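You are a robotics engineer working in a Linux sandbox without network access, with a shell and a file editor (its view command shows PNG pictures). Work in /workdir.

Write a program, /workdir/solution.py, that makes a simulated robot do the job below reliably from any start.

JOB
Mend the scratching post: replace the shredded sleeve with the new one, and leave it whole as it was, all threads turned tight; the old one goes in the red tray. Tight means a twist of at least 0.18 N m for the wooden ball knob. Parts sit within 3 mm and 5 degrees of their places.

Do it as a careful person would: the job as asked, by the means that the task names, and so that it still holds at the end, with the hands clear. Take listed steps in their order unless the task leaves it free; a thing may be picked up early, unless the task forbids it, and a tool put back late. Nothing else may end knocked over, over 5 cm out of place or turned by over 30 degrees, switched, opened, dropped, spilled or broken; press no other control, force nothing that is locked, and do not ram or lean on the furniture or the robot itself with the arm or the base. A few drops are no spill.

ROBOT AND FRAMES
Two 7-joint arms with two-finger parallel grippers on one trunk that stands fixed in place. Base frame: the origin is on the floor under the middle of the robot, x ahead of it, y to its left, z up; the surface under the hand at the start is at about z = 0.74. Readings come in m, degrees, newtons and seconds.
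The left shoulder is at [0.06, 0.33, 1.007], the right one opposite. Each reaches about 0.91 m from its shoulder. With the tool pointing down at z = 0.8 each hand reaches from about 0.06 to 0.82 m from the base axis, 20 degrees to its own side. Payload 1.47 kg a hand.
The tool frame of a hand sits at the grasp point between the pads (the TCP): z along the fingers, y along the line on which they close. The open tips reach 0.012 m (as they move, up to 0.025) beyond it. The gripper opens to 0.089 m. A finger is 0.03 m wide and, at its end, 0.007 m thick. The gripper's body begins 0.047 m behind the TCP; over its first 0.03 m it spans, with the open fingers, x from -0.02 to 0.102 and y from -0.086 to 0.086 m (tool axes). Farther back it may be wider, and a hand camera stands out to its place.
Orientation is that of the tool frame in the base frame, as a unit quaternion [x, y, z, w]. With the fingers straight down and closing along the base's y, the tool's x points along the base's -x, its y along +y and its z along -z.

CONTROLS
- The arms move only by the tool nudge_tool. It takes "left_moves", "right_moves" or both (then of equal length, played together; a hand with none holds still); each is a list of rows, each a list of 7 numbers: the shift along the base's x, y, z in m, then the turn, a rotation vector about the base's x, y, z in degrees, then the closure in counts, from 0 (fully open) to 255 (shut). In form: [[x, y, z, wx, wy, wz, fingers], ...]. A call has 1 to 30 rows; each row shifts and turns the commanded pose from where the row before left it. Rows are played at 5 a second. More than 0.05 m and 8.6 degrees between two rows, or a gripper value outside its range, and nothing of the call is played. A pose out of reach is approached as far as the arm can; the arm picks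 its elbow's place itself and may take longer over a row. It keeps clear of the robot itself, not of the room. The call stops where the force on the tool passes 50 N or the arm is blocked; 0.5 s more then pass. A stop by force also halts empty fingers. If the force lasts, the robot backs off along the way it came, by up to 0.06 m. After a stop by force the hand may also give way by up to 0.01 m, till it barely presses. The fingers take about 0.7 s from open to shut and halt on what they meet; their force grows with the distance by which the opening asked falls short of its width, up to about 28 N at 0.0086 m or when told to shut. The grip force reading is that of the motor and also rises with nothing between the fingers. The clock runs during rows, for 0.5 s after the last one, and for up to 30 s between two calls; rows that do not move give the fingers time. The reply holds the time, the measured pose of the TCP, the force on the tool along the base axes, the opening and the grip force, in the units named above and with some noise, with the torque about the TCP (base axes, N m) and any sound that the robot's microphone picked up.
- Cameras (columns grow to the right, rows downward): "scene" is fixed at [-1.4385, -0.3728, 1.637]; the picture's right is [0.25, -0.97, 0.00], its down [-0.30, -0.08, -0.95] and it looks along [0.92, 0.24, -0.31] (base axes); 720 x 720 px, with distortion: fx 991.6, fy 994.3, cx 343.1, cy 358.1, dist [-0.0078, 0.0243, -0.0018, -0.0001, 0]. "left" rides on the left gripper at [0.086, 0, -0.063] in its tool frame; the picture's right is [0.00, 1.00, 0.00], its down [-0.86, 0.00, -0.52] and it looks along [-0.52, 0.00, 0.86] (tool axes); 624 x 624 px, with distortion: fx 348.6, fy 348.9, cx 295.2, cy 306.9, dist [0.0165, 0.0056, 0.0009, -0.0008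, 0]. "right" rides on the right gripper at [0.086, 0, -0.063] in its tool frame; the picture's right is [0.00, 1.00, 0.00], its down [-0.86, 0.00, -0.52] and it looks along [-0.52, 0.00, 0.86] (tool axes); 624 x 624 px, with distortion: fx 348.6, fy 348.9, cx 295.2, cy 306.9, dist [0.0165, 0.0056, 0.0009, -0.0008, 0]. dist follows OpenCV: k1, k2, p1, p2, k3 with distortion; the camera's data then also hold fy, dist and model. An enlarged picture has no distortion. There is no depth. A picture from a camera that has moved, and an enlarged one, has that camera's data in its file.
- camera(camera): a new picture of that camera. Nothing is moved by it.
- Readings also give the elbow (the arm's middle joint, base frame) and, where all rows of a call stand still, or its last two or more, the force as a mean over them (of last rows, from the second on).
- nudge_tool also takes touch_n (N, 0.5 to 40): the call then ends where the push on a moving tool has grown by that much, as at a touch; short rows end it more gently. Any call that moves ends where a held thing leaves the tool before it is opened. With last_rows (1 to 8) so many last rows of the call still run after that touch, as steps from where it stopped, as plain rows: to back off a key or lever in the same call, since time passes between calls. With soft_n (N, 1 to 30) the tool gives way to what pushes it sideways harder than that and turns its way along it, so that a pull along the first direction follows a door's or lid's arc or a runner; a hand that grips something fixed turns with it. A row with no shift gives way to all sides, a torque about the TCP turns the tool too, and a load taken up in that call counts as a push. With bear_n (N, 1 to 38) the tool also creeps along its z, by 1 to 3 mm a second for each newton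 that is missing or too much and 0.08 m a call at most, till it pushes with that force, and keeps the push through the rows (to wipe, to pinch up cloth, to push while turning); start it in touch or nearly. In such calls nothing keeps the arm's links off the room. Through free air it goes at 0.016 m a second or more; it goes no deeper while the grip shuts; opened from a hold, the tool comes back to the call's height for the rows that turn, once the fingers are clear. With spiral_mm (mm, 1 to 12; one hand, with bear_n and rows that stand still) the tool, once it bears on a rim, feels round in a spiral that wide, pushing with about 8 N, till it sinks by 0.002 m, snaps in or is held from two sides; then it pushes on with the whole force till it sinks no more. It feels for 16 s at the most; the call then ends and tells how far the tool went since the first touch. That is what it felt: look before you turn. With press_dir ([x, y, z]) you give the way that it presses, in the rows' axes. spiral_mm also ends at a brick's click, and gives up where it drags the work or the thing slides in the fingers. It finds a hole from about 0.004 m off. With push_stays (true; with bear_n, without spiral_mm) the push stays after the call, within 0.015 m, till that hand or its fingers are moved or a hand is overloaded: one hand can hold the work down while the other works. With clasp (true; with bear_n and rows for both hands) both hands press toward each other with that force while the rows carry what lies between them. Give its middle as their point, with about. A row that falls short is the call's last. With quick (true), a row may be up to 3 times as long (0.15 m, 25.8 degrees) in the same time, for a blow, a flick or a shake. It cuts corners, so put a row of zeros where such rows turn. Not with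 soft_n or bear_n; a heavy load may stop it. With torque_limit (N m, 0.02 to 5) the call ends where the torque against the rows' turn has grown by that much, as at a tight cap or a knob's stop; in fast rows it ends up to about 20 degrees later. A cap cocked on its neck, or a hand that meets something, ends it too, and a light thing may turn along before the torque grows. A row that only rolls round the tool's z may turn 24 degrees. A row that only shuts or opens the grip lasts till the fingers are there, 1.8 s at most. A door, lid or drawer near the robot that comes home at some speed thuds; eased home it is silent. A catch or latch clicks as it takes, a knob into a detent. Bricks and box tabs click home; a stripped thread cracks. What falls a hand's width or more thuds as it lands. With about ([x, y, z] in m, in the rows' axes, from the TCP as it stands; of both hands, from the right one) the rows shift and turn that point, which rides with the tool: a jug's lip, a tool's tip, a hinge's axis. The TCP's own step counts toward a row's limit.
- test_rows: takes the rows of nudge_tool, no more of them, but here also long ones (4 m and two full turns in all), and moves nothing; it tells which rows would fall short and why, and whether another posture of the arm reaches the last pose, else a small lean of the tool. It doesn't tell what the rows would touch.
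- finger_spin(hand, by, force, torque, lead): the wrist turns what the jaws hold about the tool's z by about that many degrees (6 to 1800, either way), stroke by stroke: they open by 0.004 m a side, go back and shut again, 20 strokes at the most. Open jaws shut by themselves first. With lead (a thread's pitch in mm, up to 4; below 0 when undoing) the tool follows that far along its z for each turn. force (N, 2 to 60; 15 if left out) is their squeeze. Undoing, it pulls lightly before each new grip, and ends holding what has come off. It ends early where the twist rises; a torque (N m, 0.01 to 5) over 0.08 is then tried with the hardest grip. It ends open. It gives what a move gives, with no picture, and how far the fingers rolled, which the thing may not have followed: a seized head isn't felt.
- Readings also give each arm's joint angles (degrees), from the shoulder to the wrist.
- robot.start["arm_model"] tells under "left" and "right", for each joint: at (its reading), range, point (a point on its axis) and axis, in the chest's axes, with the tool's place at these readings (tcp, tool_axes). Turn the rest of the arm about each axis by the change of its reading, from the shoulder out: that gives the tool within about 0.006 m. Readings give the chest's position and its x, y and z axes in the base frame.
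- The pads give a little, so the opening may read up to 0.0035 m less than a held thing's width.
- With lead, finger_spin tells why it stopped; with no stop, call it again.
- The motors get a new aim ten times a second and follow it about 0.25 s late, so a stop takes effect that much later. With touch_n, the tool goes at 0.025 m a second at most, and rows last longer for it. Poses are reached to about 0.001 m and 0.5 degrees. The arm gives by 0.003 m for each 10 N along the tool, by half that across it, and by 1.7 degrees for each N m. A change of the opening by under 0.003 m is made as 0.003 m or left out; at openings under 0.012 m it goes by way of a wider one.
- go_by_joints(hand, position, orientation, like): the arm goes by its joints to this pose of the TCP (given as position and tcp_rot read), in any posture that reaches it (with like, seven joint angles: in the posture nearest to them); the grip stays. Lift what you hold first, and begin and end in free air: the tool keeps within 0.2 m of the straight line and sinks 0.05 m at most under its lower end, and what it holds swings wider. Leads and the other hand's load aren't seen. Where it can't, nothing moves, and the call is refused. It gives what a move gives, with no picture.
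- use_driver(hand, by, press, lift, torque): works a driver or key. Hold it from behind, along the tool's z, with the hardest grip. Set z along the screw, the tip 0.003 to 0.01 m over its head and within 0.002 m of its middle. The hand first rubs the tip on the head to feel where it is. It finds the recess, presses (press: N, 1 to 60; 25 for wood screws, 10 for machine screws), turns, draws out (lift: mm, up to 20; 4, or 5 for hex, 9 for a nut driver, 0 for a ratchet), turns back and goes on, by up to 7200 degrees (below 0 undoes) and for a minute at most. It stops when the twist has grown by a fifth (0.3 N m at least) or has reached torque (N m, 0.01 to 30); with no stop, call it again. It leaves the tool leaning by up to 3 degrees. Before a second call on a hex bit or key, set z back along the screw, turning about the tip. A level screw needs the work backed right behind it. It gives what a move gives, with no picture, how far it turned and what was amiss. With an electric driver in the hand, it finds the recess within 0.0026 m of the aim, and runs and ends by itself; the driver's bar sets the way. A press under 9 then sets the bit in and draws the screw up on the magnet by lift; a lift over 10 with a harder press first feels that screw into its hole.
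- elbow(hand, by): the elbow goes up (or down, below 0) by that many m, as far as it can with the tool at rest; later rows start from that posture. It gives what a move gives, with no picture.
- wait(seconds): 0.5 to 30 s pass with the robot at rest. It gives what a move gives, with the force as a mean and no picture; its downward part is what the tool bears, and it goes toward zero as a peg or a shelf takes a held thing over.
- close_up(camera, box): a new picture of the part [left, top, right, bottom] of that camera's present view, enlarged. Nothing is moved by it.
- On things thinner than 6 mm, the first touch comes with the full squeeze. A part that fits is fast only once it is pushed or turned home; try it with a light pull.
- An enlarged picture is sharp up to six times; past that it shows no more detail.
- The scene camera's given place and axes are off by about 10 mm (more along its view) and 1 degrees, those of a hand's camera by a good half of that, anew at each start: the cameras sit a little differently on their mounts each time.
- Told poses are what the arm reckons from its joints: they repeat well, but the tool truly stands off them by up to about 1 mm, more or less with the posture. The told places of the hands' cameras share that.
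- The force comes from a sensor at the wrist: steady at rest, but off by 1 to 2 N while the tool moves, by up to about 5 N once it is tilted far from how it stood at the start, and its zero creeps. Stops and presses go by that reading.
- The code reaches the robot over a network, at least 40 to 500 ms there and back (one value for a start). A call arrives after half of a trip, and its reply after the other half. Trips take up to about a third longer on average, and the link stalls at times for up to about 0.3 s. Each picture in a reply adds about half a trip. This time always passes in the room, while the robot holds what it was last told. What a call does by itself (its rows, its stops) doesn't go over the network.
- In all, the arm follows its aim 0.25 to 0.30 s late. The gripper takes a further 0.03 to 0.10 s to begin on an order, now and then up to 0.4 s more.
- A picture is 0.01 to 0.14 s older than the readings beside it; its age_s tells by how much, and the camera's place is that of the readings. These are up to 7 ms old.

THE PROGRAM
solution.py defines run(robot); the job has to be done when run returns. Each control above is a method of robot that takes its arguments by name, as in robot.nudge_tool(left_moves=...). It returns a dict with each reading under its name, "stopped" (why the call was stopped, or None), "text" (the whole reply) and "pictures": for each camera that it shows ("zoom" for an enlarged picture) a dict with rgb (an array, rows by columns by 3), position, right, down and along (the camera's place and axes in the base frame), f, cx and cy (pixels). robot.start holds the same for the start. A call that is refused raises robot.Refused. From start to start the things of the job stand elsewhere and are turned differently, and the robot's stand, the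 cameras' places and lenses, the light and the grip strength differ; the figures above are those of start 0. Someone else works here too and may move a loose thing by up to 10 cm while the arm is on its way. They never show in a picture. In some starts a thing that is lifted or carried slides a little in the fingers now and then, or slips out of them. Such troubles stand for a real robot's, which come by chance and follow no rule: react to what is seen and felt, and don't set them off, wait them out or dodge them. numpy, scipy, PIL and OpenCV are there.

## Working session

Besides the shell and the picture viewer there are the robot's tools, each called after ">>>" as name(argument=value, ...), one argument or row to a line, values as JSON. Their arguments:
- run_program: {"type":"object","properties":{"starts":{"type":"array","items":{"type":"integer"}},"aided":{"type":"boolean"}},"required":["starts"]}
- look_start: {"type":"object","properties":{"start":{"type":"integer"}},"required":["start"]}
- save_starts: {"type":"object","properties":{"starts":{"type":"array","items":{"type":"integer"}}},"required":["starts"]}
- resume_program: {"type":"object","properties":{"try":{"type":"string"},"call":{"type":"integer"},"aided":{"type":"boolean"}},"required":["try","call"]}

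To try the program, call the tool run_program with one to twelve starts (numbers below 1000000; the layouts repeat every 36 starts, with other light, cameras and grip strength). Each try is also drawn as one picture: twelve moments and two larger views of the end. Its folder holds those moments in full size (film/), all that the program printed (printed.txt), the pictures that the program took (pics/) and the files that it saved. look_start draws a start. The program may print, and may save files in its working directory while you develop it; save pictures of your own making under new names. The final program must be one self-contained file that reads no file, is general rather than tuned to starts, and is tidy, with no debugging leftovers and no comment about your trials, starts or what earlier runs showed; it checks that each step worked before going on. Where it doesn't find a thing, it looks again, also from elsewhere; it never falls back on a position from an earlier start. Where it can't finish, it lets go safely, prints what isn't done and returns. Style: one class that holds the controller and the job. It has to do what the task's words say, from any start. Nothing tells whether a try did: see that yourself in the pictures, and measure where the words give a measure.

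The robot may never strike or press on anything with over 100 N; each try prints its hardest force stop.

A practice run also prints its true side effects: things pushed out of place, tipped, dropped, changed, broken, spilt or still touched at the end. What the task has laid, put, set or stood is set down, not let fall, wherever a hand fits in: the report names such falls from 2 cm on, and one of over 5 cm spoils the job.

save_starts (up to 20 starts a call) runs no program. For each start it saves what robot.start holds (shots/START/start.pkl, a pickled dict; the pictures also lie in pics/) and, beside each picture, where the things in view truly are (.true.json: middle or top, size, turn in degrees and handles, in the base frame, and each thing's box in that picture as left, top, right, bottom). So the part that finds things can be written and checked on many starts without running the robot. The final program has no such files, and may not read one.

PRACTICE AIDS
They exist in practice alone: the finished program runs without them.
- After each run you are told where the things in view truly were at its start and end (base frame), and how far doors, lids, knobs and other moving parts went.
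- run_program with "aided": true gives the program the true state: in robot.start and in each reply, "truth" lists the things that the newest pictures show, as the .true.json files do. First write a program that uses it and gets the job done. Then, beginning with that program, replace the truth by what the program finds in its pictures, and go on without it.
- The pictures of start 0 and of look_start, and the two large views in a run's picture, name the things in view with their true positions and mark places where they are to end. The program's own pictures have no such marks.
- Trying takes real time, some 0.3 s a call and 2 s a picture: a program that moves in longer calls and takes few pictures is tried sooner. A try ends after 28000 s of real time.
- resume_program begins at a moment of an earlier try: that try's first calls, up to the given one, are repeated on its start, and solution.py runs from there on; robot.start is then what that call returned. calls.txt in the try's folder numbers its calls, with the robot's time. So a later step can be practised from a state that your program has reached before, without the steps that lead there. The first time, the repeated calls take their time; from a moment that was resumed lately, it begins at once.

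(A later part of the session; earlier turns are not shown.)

```bash
cd /workdir && ls && cat build.sh && wc -l src/* && cat src/a_head.py src/b_kin.py
```

```text
an1.py
build.sh
cal0.pkl
cal0.py
devbase.py
hand0.py
kin.py
main.py
map0.py
mont.py
old_009.py
ov0.py
pics
plan_test.py
pt.sh
runs
shots
solution.py
src
start0
t1.py
t2.py
t3.py
tools.py
v
cd /workdir/src; cat a_head.py b_kin.py c_plan.py d_vision.py e_job.py > ../main.py; cd ..
if [ -z "$1" ]; then cp main.py solution.py; else cat main.py src/dev.py > solution.py; [ -n "$2" ] && cat $2 >> solution.py; echo "KIND = $1" >> solution.py; fi
python3 -c "import ast;ast.parse(open('solution.py').read())"; wc -l main.py
   58 src/a_head.py
  172 src/b_kin.py
  253 src/c_plan.py
  102 src/d_vision.py
   56 src/dev.py
  160 src/e_job.py
  801 total
"""Mend the scratching post: swap the shredded sleeve for the new one and screw the knob tight.

The hand cameras are calibrated from a survey of the table. Every part is then found by fitting its
outline in the pictures, right before it is gripped and again while it is held. The arm nearer to the
post works the knob; the right arm moves the sleeves with a slanted grip that passes by the rod.
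Lengths are in m, angles in degrees, joint vectors in radians. A pose is (position, rotation matrix).
"""
import itertools
from types import SimpleNamespace

import cv2
import numpy as np
from scipy.optimize import least_squares
from scipy.spatial import KDTree
from scipy.spatial.transform import Rotation

UP = np.array([0.0, 0.0, 1.0])
HANDS = ("left", "right")

# The work. A part is placed by its foot (the middle of its bottom face) and its axis.
TABLE = 0.74
PLATE_TOP, PLATE_HALF = TABLE + 0.024, np.array([0.11, 0.11])
TRAY_FLOOR, TRAY_RIM, TRAY_HALF = TABLE + 0.004, TABLE + 0.025, np.array([0.06, 0.08])
ROD_RADIUS, STUD_TOP = 0.011, TABLE + 0.242
RADIUS, SLEEVE_LENGTH = 0.028, 0.102
FLANGE, BALL_HEIGHT, BALL_RADIUS = 0.012, 0.039, 0.02
LOWER_SEAT, UPPER_SEAT, KNOB_SEAT = (PLATE_TOP + n * SLEEVE_LENGTH for n in range(3))
PITCH_MM, TIGHT_NM = 1.25, 0.28
LABELS = {"knob": "the knob", "blue": "the blue sleeve", "old": "the shredded sleeve", "new": "the new sleeve"}
PLAN = (("knob", "corner"), ("blue", "corner"), ("old", "tray"), ("new", "rod"), ("blue", "rod"), ("knob", "rod"))

# The hands.
OPEN = 0.089
SLEEVE_TILT, SLEEVE_GRIP, KNOB_GRIP = 48.0, 0.072, 0.041
SAFE_HEIGHT = TABLE + 0.42
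ROOM = 0.02
SURVEY = (("left", (0.36, 0.22, 1.18), 0, -5), ("left", (0.42, 0.24, 1.16), -70, 0),
          ("right", (0.38, -0.14, 1.18), 15, 0), ("right", (0.38, -0.02, 1.18), 0, -8),
          ("right", (0.40, 0.08, 1.15), -25, -15), ("right", (0.50, -0.10, 1.15), 80, -12),
          ("right", (0.45, -0.20, 1.13), 60, 20))
SIDE_CHANGE, NO_WAY = 8.0, 1000.0


class PostRepair:
    """Controller and job. A step that goes wrong raises RuntimeError and is tried anew."""

    def __init__(self, robot):
        self.robot = robot
        self.state = robot.start
        self.arms = {hand: self.read_arm(hand) for hand in HANDS}
        self.closure = {hand: 0 for hand in HANDS}
        self.mounts = {hand: np.zeros(6) for hand in HANDS}
        self.hand = "left"
        self.knob_hand, self.knob_tilt = "right", 0.0
        self.plate = self.tray = self.held = None
        self.parts, self.corners, self.known_joints = {}, {}, {}
        self.clutter = KDTree(np.zeros((1, 3)))

    # ------------------------------------------------------------------ geometry and kinematics

    @staticmethod
    def unit(v):
        return v / np.maximum(np.linalg.norm(v, axis=-1, keepdims=True), 1e-12)

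    @staticmethod
    def turn(rotvec):
        return Rotation.from_rotvec(rotvec).as_matrix()

    @staticmethod
    def heading(yaw):
        return np.array([np.cos(np.radians(yaw)), np.sin(np.radians(yaw)), 0.0])

    @staticmethod
    def angle(a, b):
        return np.degrees(np.arctan2(np.linalg.norm(np.cross(a, b)), a @ b))

    def ring(self, axis, count):
        """Unit vectors at right angles to an axis, evenly spread."""
        first = self.unit(np.cross(UP if abs(axis[2]) < 0.9 else self.heading(90), axis))
        phase = np.linspace(0, 2 * np.pi, count, endpoint=False)
        return np.outer(np.cos(phase), first) + np.outer(np.sin(phase), np.cross(axis, first))

    @staticmethod
    def tool_axes(ahead, tilt, axis=UP):
        """Fingers pointing down the axis, then tilted toward ahead; the camera trails behind."""
        sin, cos = np.sin(np.radians(tilt)), np.cos(np.radians(tilt))
        x, z = -cos * ahead - sin * axis, sin * ahead - cos * axis
        return np.column_stack([x, np.cross(z, x), z])

    def read_arm(self, hand):
        model = self.state["arm_model"][hand]
        chest, origin = np.array(self.state["chest axes"]).T, np.array(self.state["chest position"])
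        axes = self.unit(np.array(model["axis"]) @ chest.T)
        limits = np.array(model["range"], float) + [6, -6]
        limits[5] = np.clip(limits[5], -70, 140)
        arm = SimpleNamespace(
            at=np.radians(model["at"]), limits=np.radians(limits), axes=axes,
            skew=np.cross(np.eye(3), axes[:, None]), points=np.array(model["point"]) @ chest.T + origin,
            tcp=chest @ model["tcp"] + origin,
            tool=Rotation.from_matrix(chest @ np.array(model["tool_axes"]).T).as_matrix())
        arm.shoulder = arm.points[0] * [1, 1, 0]
        return arm

    def forward(self, q):
        """Pose of the working hand at joints q, and each joint's place and axis."""
        arm = self.arms[self.hand]
        change = (q - arm.at)[:, None, None]
        turns = np.eye(3) + np.sin(change) * arm.skew + (1 - np.cos(change)) * arm.skew @ arm.skew
        rot, shift, points, axes = np.eye(3), np.zeros(3), [], []
        for point, axis, step in zip(arm.points, arm.axes, turns):
            points.append(rot @ point + shift)
            axes.append(rot @ axis)
            rot = rot @ step
            shift = points[-1] - rot @ point
        return (rot @ arm.tcp + shift, rot @ arm.tool), np.array(points), np.array(axes)

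    def inverse(self, pose, q):
        """Joints near q that reach the pose, or None."""
        low, high = self.arms[self.hand].limits.T
        for _ in range(40):
            (place, rot), points, axes = self.forward(q)
            error = np.r_[pose[0] - place, 0.3 * Rotation.from_matrix(pose[1] @ rot.T).as_rotvec()]
            if np.linalg.norm(error) < 4e-4:
                return q
            jacobian = np.vstack([np.cross(axes, place - points).T, 0.3 * axes.T])
            for _ in range(2):
                step = jacobian.T @ np.linalg.solve(jacobian @ jacobian.T + 1e-4 * np.eye(6), error)
                jacobian[:, ((q >= high) & (step > 0)) | ((q <= low) & (step < 0))] = 0
            q = np.clip(q + step * min(1, 0.4 / max(np.abs(step).max(), 1e-9)), low, high)
        return None

    def posture(self, pose):
        """Elbow-up joints for a pose, or None."""
        wrist = pose[0] - 0.25 * pose[1][:, 2] - self.arms[self.hand].shoulder
        swing = np.degrees(np.arctan2(wrist[1], wrist[0])) * (1 if self.hand == "right" else -1)
        seeds = [np.radians([swing, 10, 0, 90, twist, bend, roll]) for roll in range(-150, 151, 50)
                 for twist, bend in ((0, 80), (-55, 45), (55, 45))]
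        return self.inverse(pose, max(seeds, key=lambda q: np.trace(self.forward(q)[0][1].T @ pose[1])))

    def subdivide(self, poses, step, degrees=8.0):
        """Poses at short steps along straight lines through the given ones, without the first."""
        fine = []
        for (a, rot_a), (b, rot_b) in zip(poses, poses[1:]):
            spin = Rotation.from_matrix(rot_b @ rot_a.T).as_rotvec()
            count = int(max(np.linalg.norm(b - a) / step, np.degrees(np.linalg.norm(spin)) / degrees)) + 1
            fine += [(a + (b - a) * k / count, self.turn(spin * k / count) @ rot_a) for k in range(1, count + 1)]
        return fine

    def track(self, poses, q):
        """Joints along a path that begins at joints q, or None where the arm cannot follow it."""
        joints = [q]
        for pose in self.subdivide(poses, 0.03):
            q = self.inverse(pose, q)
            if q is None or np.abs(q - joints[-1]).max() > 0.6:
                return None
            joints.append(q)
        return joints

    # ------------------------------------------------------------------ room for the hand

    @staticmethod
    def fingertip(width):
        """How far the fingers reach beyond the TCP at an opening."""
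        return 0.025 - 0.013 * (width / OPEN) ** 3

    def hand_spheres(self, width, load):
        """Spheres (x, y, z, radius in the tool frame) that cover the hand and its load."""
        tip = self.fingertip(width)
        side = [(x, width / 2 + 0.005, tip - 0.005, 0.005) for x in (-0.011, 0, 0.011)]
        side += [(x, width / 2 + 0.007, tip - z, 0.008) for x in (-0.008, 0.008) for z in (0.018, 0.033)]
        side += [(0, width / 2 + 0.016, tip - 0.053, 0.014), (0, 0.05 + width / 3, tip - 0.078, 0.012),
                 (0.004, 0.027, -0.07, 0.027), (0.002, 0.02, -0.1, 0.033), (0, 0.01, -0.135, 0.04)]
        spheres = side + [(x, -y, z, r) for x, y, z, r in side]
        spheres += [(0, 0, z, 0.043) for z in (-0.17, -0.21, -0.25)]
        spheres += [(0.094, 0, -0.08, 0.024), (0.062, 0, -0.1, 0.012), (-0.044, 0, -0.1, 0.02)]
        for bottom, top, radius in self.cylinders(load.name) if load else []:
            disc = np.vstack([np.zeros(3), (radius - 0.005) * self.ring(load.axis, 10)])
            for height in np.linspace(bottom + 0.005, top - 0.005, int((top - bottom) / 0.025) + 1):
                spheres += [(*point, 0.005) for point in load.foot + height * load.axis + disc]
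        return np.array(spheres)

    @staticmethod
    def cylinders(name):
        """(bottom, top, radius) of the cylinders that enclose a part."""
        if name == "knob":
            return [(0, FLANGE, RADIUS), (FLANGE, BALL_HEIGHT + BALL_RADIUS, BALL_RADIUS)]
        return [(0, SLEEVE_LENGTH, RADIUS)]

    def inside(self, box, points):
        """Points in the level axes of the plate or the tray."""
        ahead = self.heading(box.yaw)
        return (points - box.middle) @ np.column_stack([ahead, np.cross(UP, ahead)])

    def on_rod(self, foot):
        return np.linalg.norm((foot - self.plate.middle)[:2]) < 0.01

    def gaps(self, points, skip=()):
        """Distance of each point from the nearest thing in the room, leaving out those named."""
        z = points[..., 2]
        outside = np.abs(self.inside(self.plate, points)) - PLATE_HALF
        plate = np.hypot(np.linalg.norm(np.maximum(outside, 0), axis=-1), np.maximum(z - PLATE_TOP, 0))
        outside = (np.abs(self.inside(self.tray, points)) - TRAY_HALF).max(axis=-1)
        rim = np.hypot(np.maximum(np.abs(outside + 0.003) - 0.003, 0), np.maximum(z - TRAY_RIM, 0))
        floor = z - np.where(outside < 0, TRAY_FLOOR, TABLE)
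        gap = np.minimum(np.minimum(plate, rim), floor + 0.008)  # a level floor needs less margin
        solids = [(arm.shoulder, UP, 0, TABLE + 0.4, 0.12) for arm in self.arms.values()]
        solids.append((np.zeros(3), UP, 0, TABLE + 1.0, 0.06))
        if "rod" not in skip:
            solids.append((self.plate.middle, UP, TABLE, STUD_TOP, ROD_RADIUS))
        for name, part in self.parts.items():
            if name not in skip:
                solids += [(part.foot, part.axis, *cylinder) for cylinder in self.cylinders(name)]
        for foot, axis, bottom, top, radius in solids:
            along = (points - foot) @ axis
            across = np.linalg.norm(points - foot - along[..., None] * axis, axis=-1)
            beyond = np.maximum(np.maximum(bottom - along, along - top), 0)
            gap = np.minimum(gap, np.hypot(np.maximum(across - radius, 0), beyond))
        return np.minimum(gap, self.clutter.query(points, distance_upper_bound=0.1)[0] - 0.012)

    def hand_room(self, poses, width, skip=(), load=None):
        """Least gap between the hand and the room at each pose."""
        spheres = self.hand_spheres(width, load)
        centres = np.array([place + spheres[:, :3] @ rot.T for place, rot in poses])
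        return (self.gaps(centres, skip) - spheres[:, 3]).min(axis=1)

    def forearm_room(self, joints):
        share = np.linspace(0, 0.6, 5)[:, None]
        links = [self.forward(q)[1] for q in joints]
        return self.gaps(np.array([(1 - share) * link[5] + share * link[3] for link in links])).min() - 0.055
```

```bash
cd /workdir && cat src/c_plan.py src/d_vision.py
```

```text
    # ------------------------------------------------------------------ planning

    def usual_holds(self, name):
        """Ways to have a part in the fingers: the tool's tilt and the part's foot in the tool frame."""
        if name == "knob":
            choices = [(self.knob_tilt, KNOB_GRIP, 0.0)]
        else:
            choices = [(SLEEVE_TILT, SLEEVE_GRIP, short) for short in (0.005, 0.012, 0.019)]
        return [SimpleNamespace(tilt=tilt, cost=200 * short,
                                foot=np.array([short, 0, -height]) @ self.tool_axes(self.heading(0), tilt))
                for tilt, height, short in choices]

    def stance(self, name, foot, axis, ahead, hold, width):
        """Poses for handling a part: at it, near it with open fingers, and with it lifted free."""
        rot = self.tool_axes(ahead, hold.tilt, axis)
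        place = foot - rot @ hold.foot
        lift = TRAY_RIM + ROOM + 0.005 - foot[2] if foot[2] < PLATE_TOP - 0.005 else 0.03
        if self.on_rod(foot):
            lift = STUD_TOP + (0.01 if name == "knob" else ROOM) - foot[2]
        elif axis[2] < 0.9:
            lift = 0.06
        back = 0.045 * axis + 0.04 * ahead if name == "knob" else 0.048 * axis - 0.055 * ahead
        return SimpleNamespace(at=(place, rot), near=(place + back, rot), above=(place + lift * UP, rot),
                               foot=foot, axis=axis, ahead=ahead, hold=hold, width=width, q_near=None, q_above=None)

    def stances(self, name, foot, axis=UP, holds=None, side_costs=(0.0, 0.0)):
        """Stances at a part that the arm can take, best first: roomy, and easy on the wrist.

        A slanted hand comes from the arm's right (side 0) or left (side 1); a change of side takes
        a full roll of the wrist, so side_costs steers both ends of a carry to the same one.
        """
        outward = self.unit((foot - self.arms[self.hand].shoulder) * [1, 1, 0])
        lying = axis[2] < 0.7
        ends = [(foot, axis)] + [(foot + SLEEVE_LENGTH * axis, -axis)] * int(lying)
        skip = (name, "rod") if self.on_rod(foot) else (name,)
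        widths = (0.07,) if name == "knob" else (OPEN, 0.072)
        queue, shares = [], np.linspace(0, 1, 5)
        for end, hold, width in itertools.product(ends, holds or self.usual_holds(name), widths):
            around = [self.stance(name, *end, ahead, hold, width) for ahead in self.ring(end[1], 36)]
            swept = [(one.at[0] + share * (pose[0] - one.at[0]), pose[1])
                     for one in around for pose in (one.near, one.above) for share in shares]
            for stance, room in zip(around, self.hand_room(swept, width, skip).reshape(36, -1).min(axis=1)):
                stance.room, stance.side = room, int(np.cross(outward, stance.ahead)[2] < 0)
                askew = self.angle(stance.ahead, outward) - (180 if name == "knob" else 60)
                stance.cost = ((max(0.035 - room, 0) / 0.012) ** 3 + hold.cost + 60 * (widths[0] - width)
                               + ((self.angle(stance.ahead, -UP) if lying else askew) / 55) ** 2
                               + (0 if lying or name == "knob" else side_costs[stance.side]))
                queue += [stance] * int(room > 0.004)
        while queue:
            stance = queue.pop(np.argmin([stance.cost for stance in queue]))
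            if stance.q_near is not None:
                yield stance
            elif self.fill_in_joints(stance, outward):
                queue.append(stance)

    def fill_in_joints(self, stance, outward):
        """Add the arm's postures and their cost to a stance; False if the arm cannot take it."""
        key = (self.hand, *np.round(np.r_[stance.at[0], stance.at[1].ravel(), stance.above[0]], 5))
        if key not in self.known_joints:
            q = self.posture(stance.at)
            spare = (stance.above[0] + 0.004 * (outward + UP), stance.above[1])
            backing = q is not None and self.track([stance.at, stance.near], q)
            self.known_joints[key] = backing, backing and self.track([stance.at, spare], q)
        backing, lifting = self.known_joints[key]
        if not lifting or self.forearm_room(backing + lifting) < 0.01:
            return False
        stance.q_near, stance.q_above = backing[-1], lifting[-1]
        bend, roll = np.degrees(backing + lifting)[:, 5:].T
        stance.cost += max(25 - bend.min(), 0) / 5 + max(np.abs(roll).max() - 150, 0) / 5
        return bend.min() > 10

    def best_stance(self, name, *arguments):
        stance = next(self.stances(name, *arguments), None)
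        if stance is None:
            raise RuntimeError(f"the hand has no room or reach for {LABELS[name]}")
        return stance

    def side_costs(self, name, foot):
        """How awkward it is to handle an upright part at a place, from either side."""
        working, self.hand = self.hand, self.hand_for(name)
        costs = np.full(2, NO_WAY)
        for stance in self.stances(name, foot, UP, self.usual_holds(name)[:1], (0.0, 0.5)):
            costs = np.minimum(costs, stance.cost + (SIDE_CHANGE * (np.arange(2) != stance.side) if name != "knob" else 0))
            if stance.cost >= costs.max():
                break
        self.hand = working
        return costs

    def hand_for(self, name):
        return self.knob_hand if name == "knob" else "right"

    def seat(self, height):
        return self.plate.middle + height * UP

    def corner(self, index):
        return self.seat(PLATE_TOP) + 0.118 * self.heading(self.plate.yaw + 45 + 90 * index)

    def goal(self, name, place):
        if place == "corner":
            return self.corner(self.corners[name])
        if place == "tray":
            return self.tray.middle + TRAY_FLOOR * UP
        return self.seat({"new": LOWER_SEAT, "blue": UPPER_SEAT, "knob": KNOB_SEAT}[name])

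    def plan_work(self):
        """Pick the knob's hand and its lean, and the plate corners where two parts can wait."""
        self.knob_hand = min(HANDS, key=lambda hand: np.linalg.norm(self.plate.middle - self.arms[hand].shoulder))
        for self.knob_tilt in (0.0, -2.0, -4.0, -6.0, -9.0):
            if self.side_costs("knob", self.seat(KNOB_SEAT)).min() < NO_WAY:
                break
        actual, costs = self.parts, {}
        for corners in itertools.permutations(range(4), 2):
            self.parts, self.corners = dict(actual), dict(zip(("knob", "blue"), corners))
            costs[corners] = sum(4 * np.linalg.norm(self.corner(index) - self.tray.middle) for index in corners)
            for name, place in PLAN[:-1]:
                taking = self.side_costs(name, self.parts[name].foot) if place != "corner" else 0
                self.parts[name] = SimpleNamespace(foot=self.goal(name, place), axis=UP)
                costs[corners] += (taking + self.side_costs(name, self.parts[name].foot)).min()
        self.parts, self.corners = actual, dict(zip(("knob", "blue"), min(costs, key=costs.get)))

    def route(self, start, goal, q):
        """The shortest clear path from start (at joints q) to goal with its joints, or None."""
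        width = self.reading("gripper_width")
        ends = self.hand_room([start, goal], width, load=self.held) - 0.003
        spin = Rotation.from_matrix(goal[1] @ start[1].T).as_rotvec()
        paths = [[start, goal]]
        for height in np.arange(max(start[0][2], goal[0][2]), SAFE_HEIGHT + 0.001, 0.03):
            for shares in ((0,), (0.35,), (0.65,), (1,), (0, 1)):
                vias = [(np.r_[(start[0] + share * (goal[0] - start[0]))[:2], height],
                         self.turn(share * spin) @ start[1]) for share in shares]
                paths.append([start, *vias, goal])
        paths.sort(key=lambda path: sum(np.linalg.norm(b[0] - a[0]) for a, b in zip(path, path[1:])))
        for path in paths:
            poses = self.subdivide(path, 0.012, 5.0)
            away = np.array([[np.linalg.norm(pose[0] - end[0]) for end in (start, goal)] for pose in poses])
            needed = np.minimum(ROOM, (ends + 0.1 * np.maximum(away - 0.05, 0)).min(axis=1))
            if (self.hand_room(poses, width, load=self.held) >= needed).all():
                joints = self.track(path, q)
                if joints and self.forearm_room(joints) > 0.01:
                    return path, joints
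        return None

    def way_up(self, pose, q):
        """A route from a pose to a place above everything on the table."""
        inward = self.unit((self.arms[self.hand].shoulder - pose[0]) * [1, 1, 0])
        for pull in (0, 0.05, 0.1, -0.05, 0.15, 0.2, 0.25):
            high = (np.r_[(pose[0] + pull * inward)[:2], max(SAFE_HEIGHT, pose[0][2])], pose[1])
            found = self.inverse(high, q) is not None and self.route(pose, high, q)
            if found:
                return found
        raise RuntimeError("there is no clear way for the arm")

    # ------------------------------------------------------------------ motion

    def reading(self, name):
        return self.state[f"{self.hand}_{name}"]

    def pose(self):
        return np.array(self.reading("position")), Rotation.from_quat(self.reading("tcp_rot")).as_matrix()

    def joints(self):
        return np.radians(self.reading("joint angles"))

    def command(self, control, **arguments):
        """Run a control, notice a lost load, and return why the call was stopped, if it was."""
        self.state = getattr(self.robot, control)(**arguments)
        stopped = self.state["stopped"] or ""
        if self.held and (self.reading("gripper_width") < self.held.width - 0.015 or "left the tool" in stopped):
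            lost, self.held = self.held, None
            raise RuntimeError(f"{LABELS[lost.name]} slipped out of the fingers")
        return stopped

    def play(self, rows, **options):
        """Play rows of shift and turn at the present closure; return why they were stopped."""
        rows = [[*map(float, row), self.closure[self.hand]] for row in rows]
        for first in range(0, len(rows), 30):
            stopped = self.command("nudge_tool", **{self.hand + "_moves": rows[first:first + 30]}, **options)
            if stopped:
                return stopped
        return ""

    def follow(self, poses, step, **options):
        poses = [self.pose(), *self.subdivide([self.pose(), *poses], step)]
        rows = [np.r_[b[0] - a[0], Rotation.from_matrix(b[1] @ a[1].T).as_rotvec(degrees=True)]
                for a, b in zip(poses, poses[1:])]
        return self.play(rows + [np.zeros(6)], **options)

    def move(self, *poses, step=0.04, **options):
        """Go through the poses in straight lines and make sure of having arrived."""
        for _ in range(2):
            stopped = self.follow(poses, step, **options)
            if stopped:
                raise RuntimeError(f"the arm was stopped: {stopped}")
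            miss = np.linalg.norm(self.pose()[0] - poses[-1][0])
            if miss < 0.0012 or miss > 0.03:
                break
            poses = poses[-1:]
        if miss > 0.005:
            raise RuntimeError("the arm fell short of its goal")

    def shifted(self, shift):
        place, rot = self.pose()
        return place + shift, rot

    def swing(self, pose, q):
        """Move by the joints, high above the table."""
        stopped = self.command("go_by_joints", hand=self.hand, position=pose[0].tolist(), like=np.degrees(q).tolist(),
                               orientation=Rotation.from_matrix(pose[1]).as_quat().tolist())
        if stopped:
            raise RuntimeError(f"the arm was stopped: {stopped}")

    def rise(self):
        if self.pose()[0][2] < SAFE_HEIGHT - 0.045:
            self.move(*self.way_up(self.pose(), self.joints())[0][1:])

    def travel(self, goal, q, onward=()):
        """Go to a pose: directly if that is clear and the arm can go onward, else over the top to joints q."""
        found = self.route(self.pose(), goal, self.joints())
        if found and np.abs(found[1][-1] - q).max() < 1.0 and self.track([goal, *onward], found[1][-1]):
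            path = found[0]
        else:
            path, joints = self.way_up(goal, q)
            path = path[::-1]
            self.rise()
            self.swing(path[0], joints[-1])
        self.move(*path[1:], step=0.03 if self.held else 0.04)

    def roll_wrist(self, q):
        """Roll the hand about its own axis till the last joint is that of q."""
        now = self.joints()
        self.move(*[self.forward(np.r_[now[:6], roll])[0] for roll in np.linspace(now[6], q[6], 4)[1:]])

    def set_fingers(self, width):
        self.closure[self.hand] = int(round(255 * (1 - width / OPEN)))
        self.play(np.zeros((2, 6)))

    def force(self):
        self.command("wait", seconds=0.5)
        return np.array(self.reading("contact_force"))

    def use(self, hand):
        """Make a hand the working one; the other one first goes out of the way."""
        if hand != self.hand:
            self.rest()
            self.hand = hand

    def rest(self):
        side = 1 if self.hand == "left" else -1
        pose = (np.array([0.36, 0.42 * side, SAFE_HEIGHT + 0.04]), self.tool_axes(self.heading(-35 * side), 0))
        if np.linalg.norm(self.pose()[0] - pose[0]) > 0.02:
            self.rise()
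            self.swing(pose, self.posture(pose))

    # ------------------------------------------------------------------ pictures

    def view(self, hand, reply):
        """An undistorted picture of a hand camera with its told place."""
        picture = reply["pictures"][hand]
        lens = np.array([[picture["f"], 0, picture["cx"]], [0, picture.get("fy", picture["f"]), picture["cy"]], [0, 0, 1]])
        told = np.column_stack([picture["right"], picture["down"], picture["along"]])
        view = SimpleNamespace(
            hand=hand, lens=lens, told=(np.array(picture["position"]), Rotation.from_matrix(told).as_matrix()),
            rgb=cv2.undistort(np.asarray(picture["rgb"], np.uint8), lens, np.array(picture.get("dist", np.zeros(5)))),
            tool=(np.array(self.state[hand + "_position"]), Rotation.from_quat(self.state[hand + "_tcp_rot"]).as_matrix()),
            width=self.state[hand + "_gripper_width"], maps={})
        view.eye, view.rot = self.camera_pose(view, self.mounts[hand])
        return view

    def look(self):
        self.command("wait", seconds=0.5)
        return self.view(self.hand, self.robot.camera(camera=self.hand))

    def camera_pose(self, view, mount):
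        place, rot = view.told
        return place + rot @ mount[:3], rot @ self.turn(mount[3:])

    @staticmethod
    def project(view, points):
        local = (points - view.eye) @ view.rot
        return (local / np.maximum(local[..., 2:], 1e-3)) @ view.lens[:2].T

    @staticmethod
    def match_features(views):
        """Pairs of views (i, j) and the rays in each to the same feature."""
        sift = cv2.SIFT_create(2500, contrastThreshold=0.02, enable_precise_upscale=True)
        features, matches = [], []
        for view in views:
            keys, codes = sift.detectAndCompute(cv2.cvtColor(view.rgb, cv2.COLOR_RGB2GRAY), None)
            pixels = np.array([(*key.pt, 1.0) for key in keys])
            features.append((pixels, np.sqrt(codes / codes.sum(axis=1, keepdims=True))))
        for (i, (pixels_i, codes_i)), (j, (pixels_j, codes_j)) in itertools.combinations(enumerate(features), 2):
            unlike = 1 - codes_i @ codes_j.T
            partner = unlike.argmin(axis=1)
            best, second = np.partition(unlike, 1, axis=1)[:, :2].T
            good = (best < 0.64 * second) & (unlike.argmin(axis=0)[partner] == np.arange(len(partner)))
            good &= np.linalg.norm(pixels_i - pixels_j[partner], axis=1) > 4  # else it is on the hand itself
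            matches += [(i, j, a, b) for a, b in zip(pixels_i[good] @ np.linalg.inv(views[i].lens).T,
                                                     pixels_j[partner[good]] @ np.linalg.inv(views[j].lens).T)]
        return [np.array(column) for column in zip(*matches)]

    def calibrate(self, views):
        """Find how the cameras sit on their mounts, so that rays to the same feature meet; return those points."""
        first, second, rays_a, rays_b = self.match_features(views)

        def rays(mounts):
            poses = [self.camera_pose(view, mounts.reshape(2, 6)[HANDS.index(view.hand)]) for view in views]
            eyes, rots = (np.array(column) for column in zip(*poses))
            return (eyes[first], eyes[second] - eyes[first],
                    np.einsum("nij,nj->ni", rots[first], rays_a), np.einsum("nij,nj->ni", rots[second], rays_b))

        def misses(mounts):
            _, base, a, b = rays(mounts)
            normal_a, normal_b = np.cross(base, a), np.cross(base, b)
            return views[0].lens[0, 0] * (a * normal_b).sum(axis=1) / np.sqrt((normal_a ** 2 + normal_b ** 2).sum(axis=1))

        mounts, spread = np.zeros(12), np.tile([0.008] * 3 + [0.015] * 3, 2)
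        for gate, scale in ((25, 4.0), (6, 1.0), (1.5, 0.4)):
            keep = np.abs(misses(mounts)) < gate
            mounts = least_squares(lambda x: np.r_[misses(x)[keep], 0.3 * x / spread], mounts,
                                   loss="cauchy", f_scale=scale, x_scale=spread).x
        if keep.sum() < 100:
            raise RuntimeError("the pictures have too little in common to calibrate the cameras")
        self.mounts = dict(zip(HANDS, mounts.reshape(2, 6)))
        for view in views:
            view.eye, view.rot = self.camera_pose(view, self.mounts[view.hand])
        eye, base, a, b = (column[keep] for column in rays(mounts))
        normal = np.cross(a, b)
        return eye + a * ((np.cross(base, b) * normal).sum(axis=1) / (normal ** 2).sum(axis=1))[:, None]

    def map_clutter(self, points):
        """Keep the well confirmed points that stand on the table apart from the work, as columns."""
        points = points[(points[:, 2] > TABLE + 0.02) & (points[:, 2] < SAFE_HEIGHT) & (points[:, 0] > 0.15)]
        points = points[KDTree(points).query_ball_point(points, 0.012, return_length=True) >= 3]
        apart = (np.abs(self.inside(self.plate, points)) > PLATE_HALF + 0.01).any(axis=1)
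        apart &= (np.abs(self.inside(self.tray, points)) > TRAY_HALF + 0.015).any(axis=1)
        apart &= np.linalg.norm((points - self.parts["new"].foot)[:, :2], axis=1) > RADIUS + 0.025
        columns = [(x, y, z) for x, y, top in points[apart] for z in np.arange(top, TABLE, -0.015)]
        self.clutter = KDTree(np.unique(np.round(np.array(columns + [(0, 0, 0)]) / 0.008), axis=0) * 0.008)

    def look_from(self, place, yaw, tilt):
        pose = (np.array(place, float), self.tool_axes(self.heading(yaw), tilt))
        self.rise()
        self.swing(pose, self.posture(pose))
        return self.look()

    def survey(self):
        """Look over the table with both hands; calibrate the cameras and find everything."""
        views = [self.view(hand, self.robot.start) for hand in HANDS]
        for hand, *spot in SURVEY:
            self.use(hand)
            views.append(self.look_from(*spot))
        points = self.calibrate(views)
        self.find_work(views)
        self.map_clutter(points)
```

```bash
cd /workdir && cat src/e_job.py src/dev.py
```

```text
    # ------------------------------------------------------------------ handling the parts

    def load_foot(self):
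        place, rot = self.pose()
        return place + rot @ self.held.foot

    def spin(self, by):
        """Turn the knob along its thread; return why the turning stopped."""
        options = {"lead": PITCH_MM, "torque": TIGHT_NM} if by > 0 else {"lead": -PITCH_MM}
        return self.command("finger_spin", hand=self.hand, by=by, force=30, **options) or self.state["text"]

    def approach(self, name, goal):
        """Bring the open fingers round a part, following it if it has been moved."""
        for _ in range(5):
            part = self.parts[name]
            stance = self.best_stance(name, part.foot, part.axis, None, self.side_costs(name, goal))
            self.travel(stance.near, stance.q_near, [stance.at, stance.above])
            self.set_fingers(stance.width)
            if self.recheck(name) > 0.006:
                continue
            part = self.parts[name]
            flipped = part.axis @ stance.axis < 0
            foot, axis = (part.foot + SLEEVE_LENGTH * part.axis, -part.axis) if flipped else (part.foot, part.axis)
            ahead = self.unit(stance.ahead - axis * (stance.ahead @ axis))
            stance = self.stance(name, foot, axis, ahead, stance.hold, stance.width)
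            self.move(stance.at, step=0.01, touch_n=8)
            if self.recheck(name) < 0.005:
                self.parts[name] = SimpleNamespace(foot=foot, axis=axis)
                return stance
            self.move(stance.near, step=0.02)
        raise RuntimeError(f"{LABELS[name]} does not stay in one place")

    def unscrew(self):
        for _ in range(8):
            if "come off" in self.spin(-1800):
                return
        raise RuntimeError("the knob does not come off its thread")

    def pick(self, name, goal):
        stance = self.approach(name, goal)
        q = self.joints()
        threaded = name == "knob" and self.on_rod(self.parts[name].foot)
        if threaded:
            self.unscrew()
        self.set_fingers(0.0)
        width = self.reading("gripper_width")
        if abs(width - 2 * (BALL_RADIUS if name == "knob" else RADIUS)) > 0.006:
            raise RuntimeError(f"the fingers did not close on {LABELS[name]}")
        del self.parts[name]
        self.held = SimpleNamespace(name=name, width=width, foot=stance.hold.foot, axis=stance.axis @ stance.at[1],
                                    tilt=stance.hold.tilt, cost=0.0)
        self.move(self.shifted((stance.above[0] - self.pose()[0]) * UP), step=0.015)
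        if threaded:
            self.roll_wrist(q)
        self.check_load()
        self.move(self.shifted(max(stance.above[0][2] - stance.at[0][2] + stance.foot[2] - self.load_foot()[2], 0) * UP))

    def lower(self, goal):
        """Let the load down until it rests at the goal's height, giving way to the rod on the way."""
        free = self.force()
        for _ in range(16):
            height = self.load_foot()[2] - goal[2]
            if height > 0.01:
                touched = self.follow([self.shifted((0.006 - height) * UP)], 0.005, touch_n=4)
            else:
                touched = self.follow([self.shifted(-0.014 * UP)], 0.002, touch_n=3)
            height = self.load_foot()[2] - goal[2]
            if touched and height < 0.005:
                return
            if height < -0.02 or touched and not self.on_rod(goal) and height < 0.012:
                break
            if touched:
                push = (self.force() - free) * [1, 1, 0]
                self.play([np.r_[0.001 * self.unit(push) * (np.linalg.norm(push) > 0.5) + 0.001 * UP, 0, 0, 0]])
        raise RuntimeError(f"{LABELS[self.held.name]} does not come to rest in its place")

    def start_thread(self):
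        """Feel the knob onto the stud."""
        self.follow([self.shifted((STUD_TOP - 0.01 - self.load_foot()[2]) * UP)], 0.002, touch_n=3)
        if self.load_foot()[2] > STUD_TOP - 0.0035:
            self.play(np.zeros((10, 6)), bear_n=8, spiral_mm=5, press_dir=[0, 0, -1])
        if not STUD_TOP - 0.012 < self.load_foot()[2] < STUD_TOP - 0.003:
            raise RuntimeError("the knob does not go onto the stud")

    def tighten(self):
        for _ in range(8):
            if "twist" in self.spin(1800):
                return
        raise RuntimeError("the knob does not get tight")

    def put(self, name, place):
        for _ in range(4):
            goal = self.goal(name, place)
            side_costs = SIDE_CHANGE * (np.arange(2) != (self.joints()[6] < 0))
            stance = self.best_stance(name, goal, UP, [self.held], side_costs)
            inward = self.unit((self.arms[self.hand].shoulder - goal) * [1, 1, 0])
            entry = (stance.above[0] + 0.06 * inward * (place == "rod"), stance.above[1])
            q = self.inverse(entry, stance.q_above)
            self.travel(entry, stance.q_above if q is None else q, [stance.above, stance.at, stance.near])
            self.check_load(place)
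            if np.linalg.norm(self.goal(name, place) - goal) < 0.008:
                break
        for _ in range(3):
            goal = self.goal(name, place)
            stance = self.stance(name, goal, UP, stance.ahead, self.held, stance.width)
            climb = max(stance.above[0][2] - self.pose()[0][2], 0)
            self.move(self.shifted(climb * UP), stance.above, step=0.015)
            if self.check_load() < 0.0015:
                break
        q = self.joints()
        if name == "knob" and place == "rod":
            self.start_thread()
            self.held = None
            self.parts[name] = SimpleNamespace(foot=goal, axis=UP)
            self.tighten()
            self.set_fingers(stance.width)
            self.roll_wrist(q)
        else:
            self.lower(goal)
            self.parts[name] = SimpleNamespace(foot=np.r_[self.load_foot()[:2], goal[2]], axis=UP)
            self.held = None
            self.set_fingers(stance.width)
        self.move(self.shifted(stance.near[0] - stance.at[0]), step=0.015)
        self.recheck(name)

    # ------------------------------------------------------------------ the job

    def is_at(self, name, place):
        part = self.parts.get(name)
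        if part is None or part.axis[2] < 0.98:
            return False
        if place == "corner":
            return not self.on_rod(part.foot)
        offset = part.foot - self.goal(name, place)
        return abs(offset[2]) < 0.005 and np.linalg.norm(offset[:2]) < 0.015

    def bring(self, name, place):
        for _ in range(6):
            try:
                if self.is_at(name, place):
                    return
                if not self.held:
                    self.use(self.hand_for(name))
                    self.pick(name, self.goal(name, place))
                self.put(name, place)
            except (RuntimeError, self.robot.Refused) as setback:
                print(f"Trying again: {setback}.")
                raise
        raise RuntimeError(f"{LABELS[name]} could not be brought to its place")

    def mend(self):
        self.survey()
        self.plan_work()
        for name, place in PLAN:
            self.bring(name, place)
        self.rest()


def run(robot):
    PostRepair(robot).mend()


# ================= development harness =================
import pickle, time, traceback
NAMES = {"knob": "wooden ball knob", "blue": "blue sleeve", "old": "shredded sleeve", "new": "new sleeve"}
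np.set_printoptions(precision=4, suppress=True, linewidth=200)
class Dev(PostRepair):
    def __init__(self, robot):
        self.logf = open("log.txt", "w", buffering=1); self.truth = {}; self.shots = []; self.tag = ""; self.ncall = 0
        super().__init__(robot); self.learn(robot.start)
    def log(self, *a): print(*a, file=self.logf)
    def learn(self, r):
        for t in r.get("truth") or []: self.truth[t["name"]] = t
    def command(self, control, **a):
        try: return super().command(control, **a)
        finally:
            self.learn(self.state); r = self.reading
            o = {k: v for k, v in a.items() if k not in ("hand", "position", "orientation", "like") and not k.endswith("moves")}
            n = len(a.get(self.hand + "_moves", []))
            extra = " | ".join(x for x in self.state["text"].split("\n") if not x.startswith(("left_", "right_", "chest", "time", "stopped")))
            if control != "wait" or self.tag == "force":
                self.log(f"  {self.state['time']:6.1f} {self.hand[0]} {control[:6]}{n or ''} {o or ''} p{r('position')} F{r('contact_force')} w{r('gripper_width')} q{[round(x) for x in r('joint angles')]} {self.state['stopped'] or ''} {extra}")
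    def force(self):
        self.tag = "force"; f = super().force(); self.tag = ""; return f
    def view(self, hand, reply):
        v = super().view(hand, reply); self.learn(reply)
        st = [f.name for f in traceback.extract_stack()][-6:-1]
        import copy
        self.shots.append(dict(hand=hand, lens=v.lens, told=v.told, tool=v.tool, width=v.width, png=cv2.imencode(".png", v.rgb)[1], truth=copy.deepcopy(self.truth), fresh=[t["name"] for t in reply.get("truth") or []],
                               held=copy.deepcopy(self.held), parts=copy.deepcopy(self.parts), plate=copy.deepcopy(self.plate), tray=copy.deepcopy(self.tray), stack=st, time=self.state["time"]))
        return v
    def true_part(self, name):
        t = self.truth[NAMES[name]]; c = np.array(t["centre"])
        return SimpleNamespace(foot=c - UP * (0.0295 if name == "knob" else 0.051), axis=UP, tilt=t["tilt"])
    def pick(self, name, goal): self.log("PICK", name); super().pick(name, goal)
    def put(self, name, place): self.log("PUT", name, place); super().put(name, place)
    def plan_work(self): super().plan_work(); self.log("PLAN", self.knob_hand, self.knob_tilt, self.corners, "clutter", self.clutter.n)
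class Aided(Dev):
    def find_work(self, views):
        b, t = self.truth["scratching post base"], self.truth["post scrap"]
        self.plate = SimpleNamespace(middle=np.r_[b["centre"][:2], 0], yaw=b["yaw"]); self.tray = SimpleNamespace(middle=np.r_[t["top"][:2], 0], yaw=t["yaw"])
        self.parts = {n: self.true_part(n) for n in NAMES}
    def recheck(self, name):
        self.look(); old, self.parts[name] = self.parts[name], self.true_part(name)
        b, t = self.truth["scratching post base"], self.truth["post scrap"]
        self.plate.middle = np.r_[b["centre"][:2], 0]; self.tray.middle = np.r_[t["top"][:2], 0]
        d = np.linalg.norm(old.foot - self.parts[name].foot); self.log("  recheck", name, self.parts[name].foot, "moved %.4f" % d, "base", self.plate.middle[:2], "tray", self.tray.middle[:2]); return d
    def check_load(self, place=None):
        self.look(); p, R = self.pose(); t = self.true_part(self.held.name); f = (t.foot - p) @ R
        self.tray.middle = np.r_[self.truth["post scrap"]["top"][:2], 0]
        d = np.linalg.norm(f - self.held.foot); self.log("  load", self.held.name, "shift", R @ (f - self.held.foot), "tilt", t.tilt); self.held.foot = f; return d
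def run(robot):
    J = KIND(robot)
    try: J.mend()
    except Exception: J.log(traceback.format_exc()); print(traceback.format_exc()[-300:])
    finally: pickle.dump(dict(shots=J.shots, mounts=J.mounts, start={k: v for k, v in robot.start.items() if k != "pictures"}, clutter=J.clutter.data), open("shots.pkl", "wb"))
```

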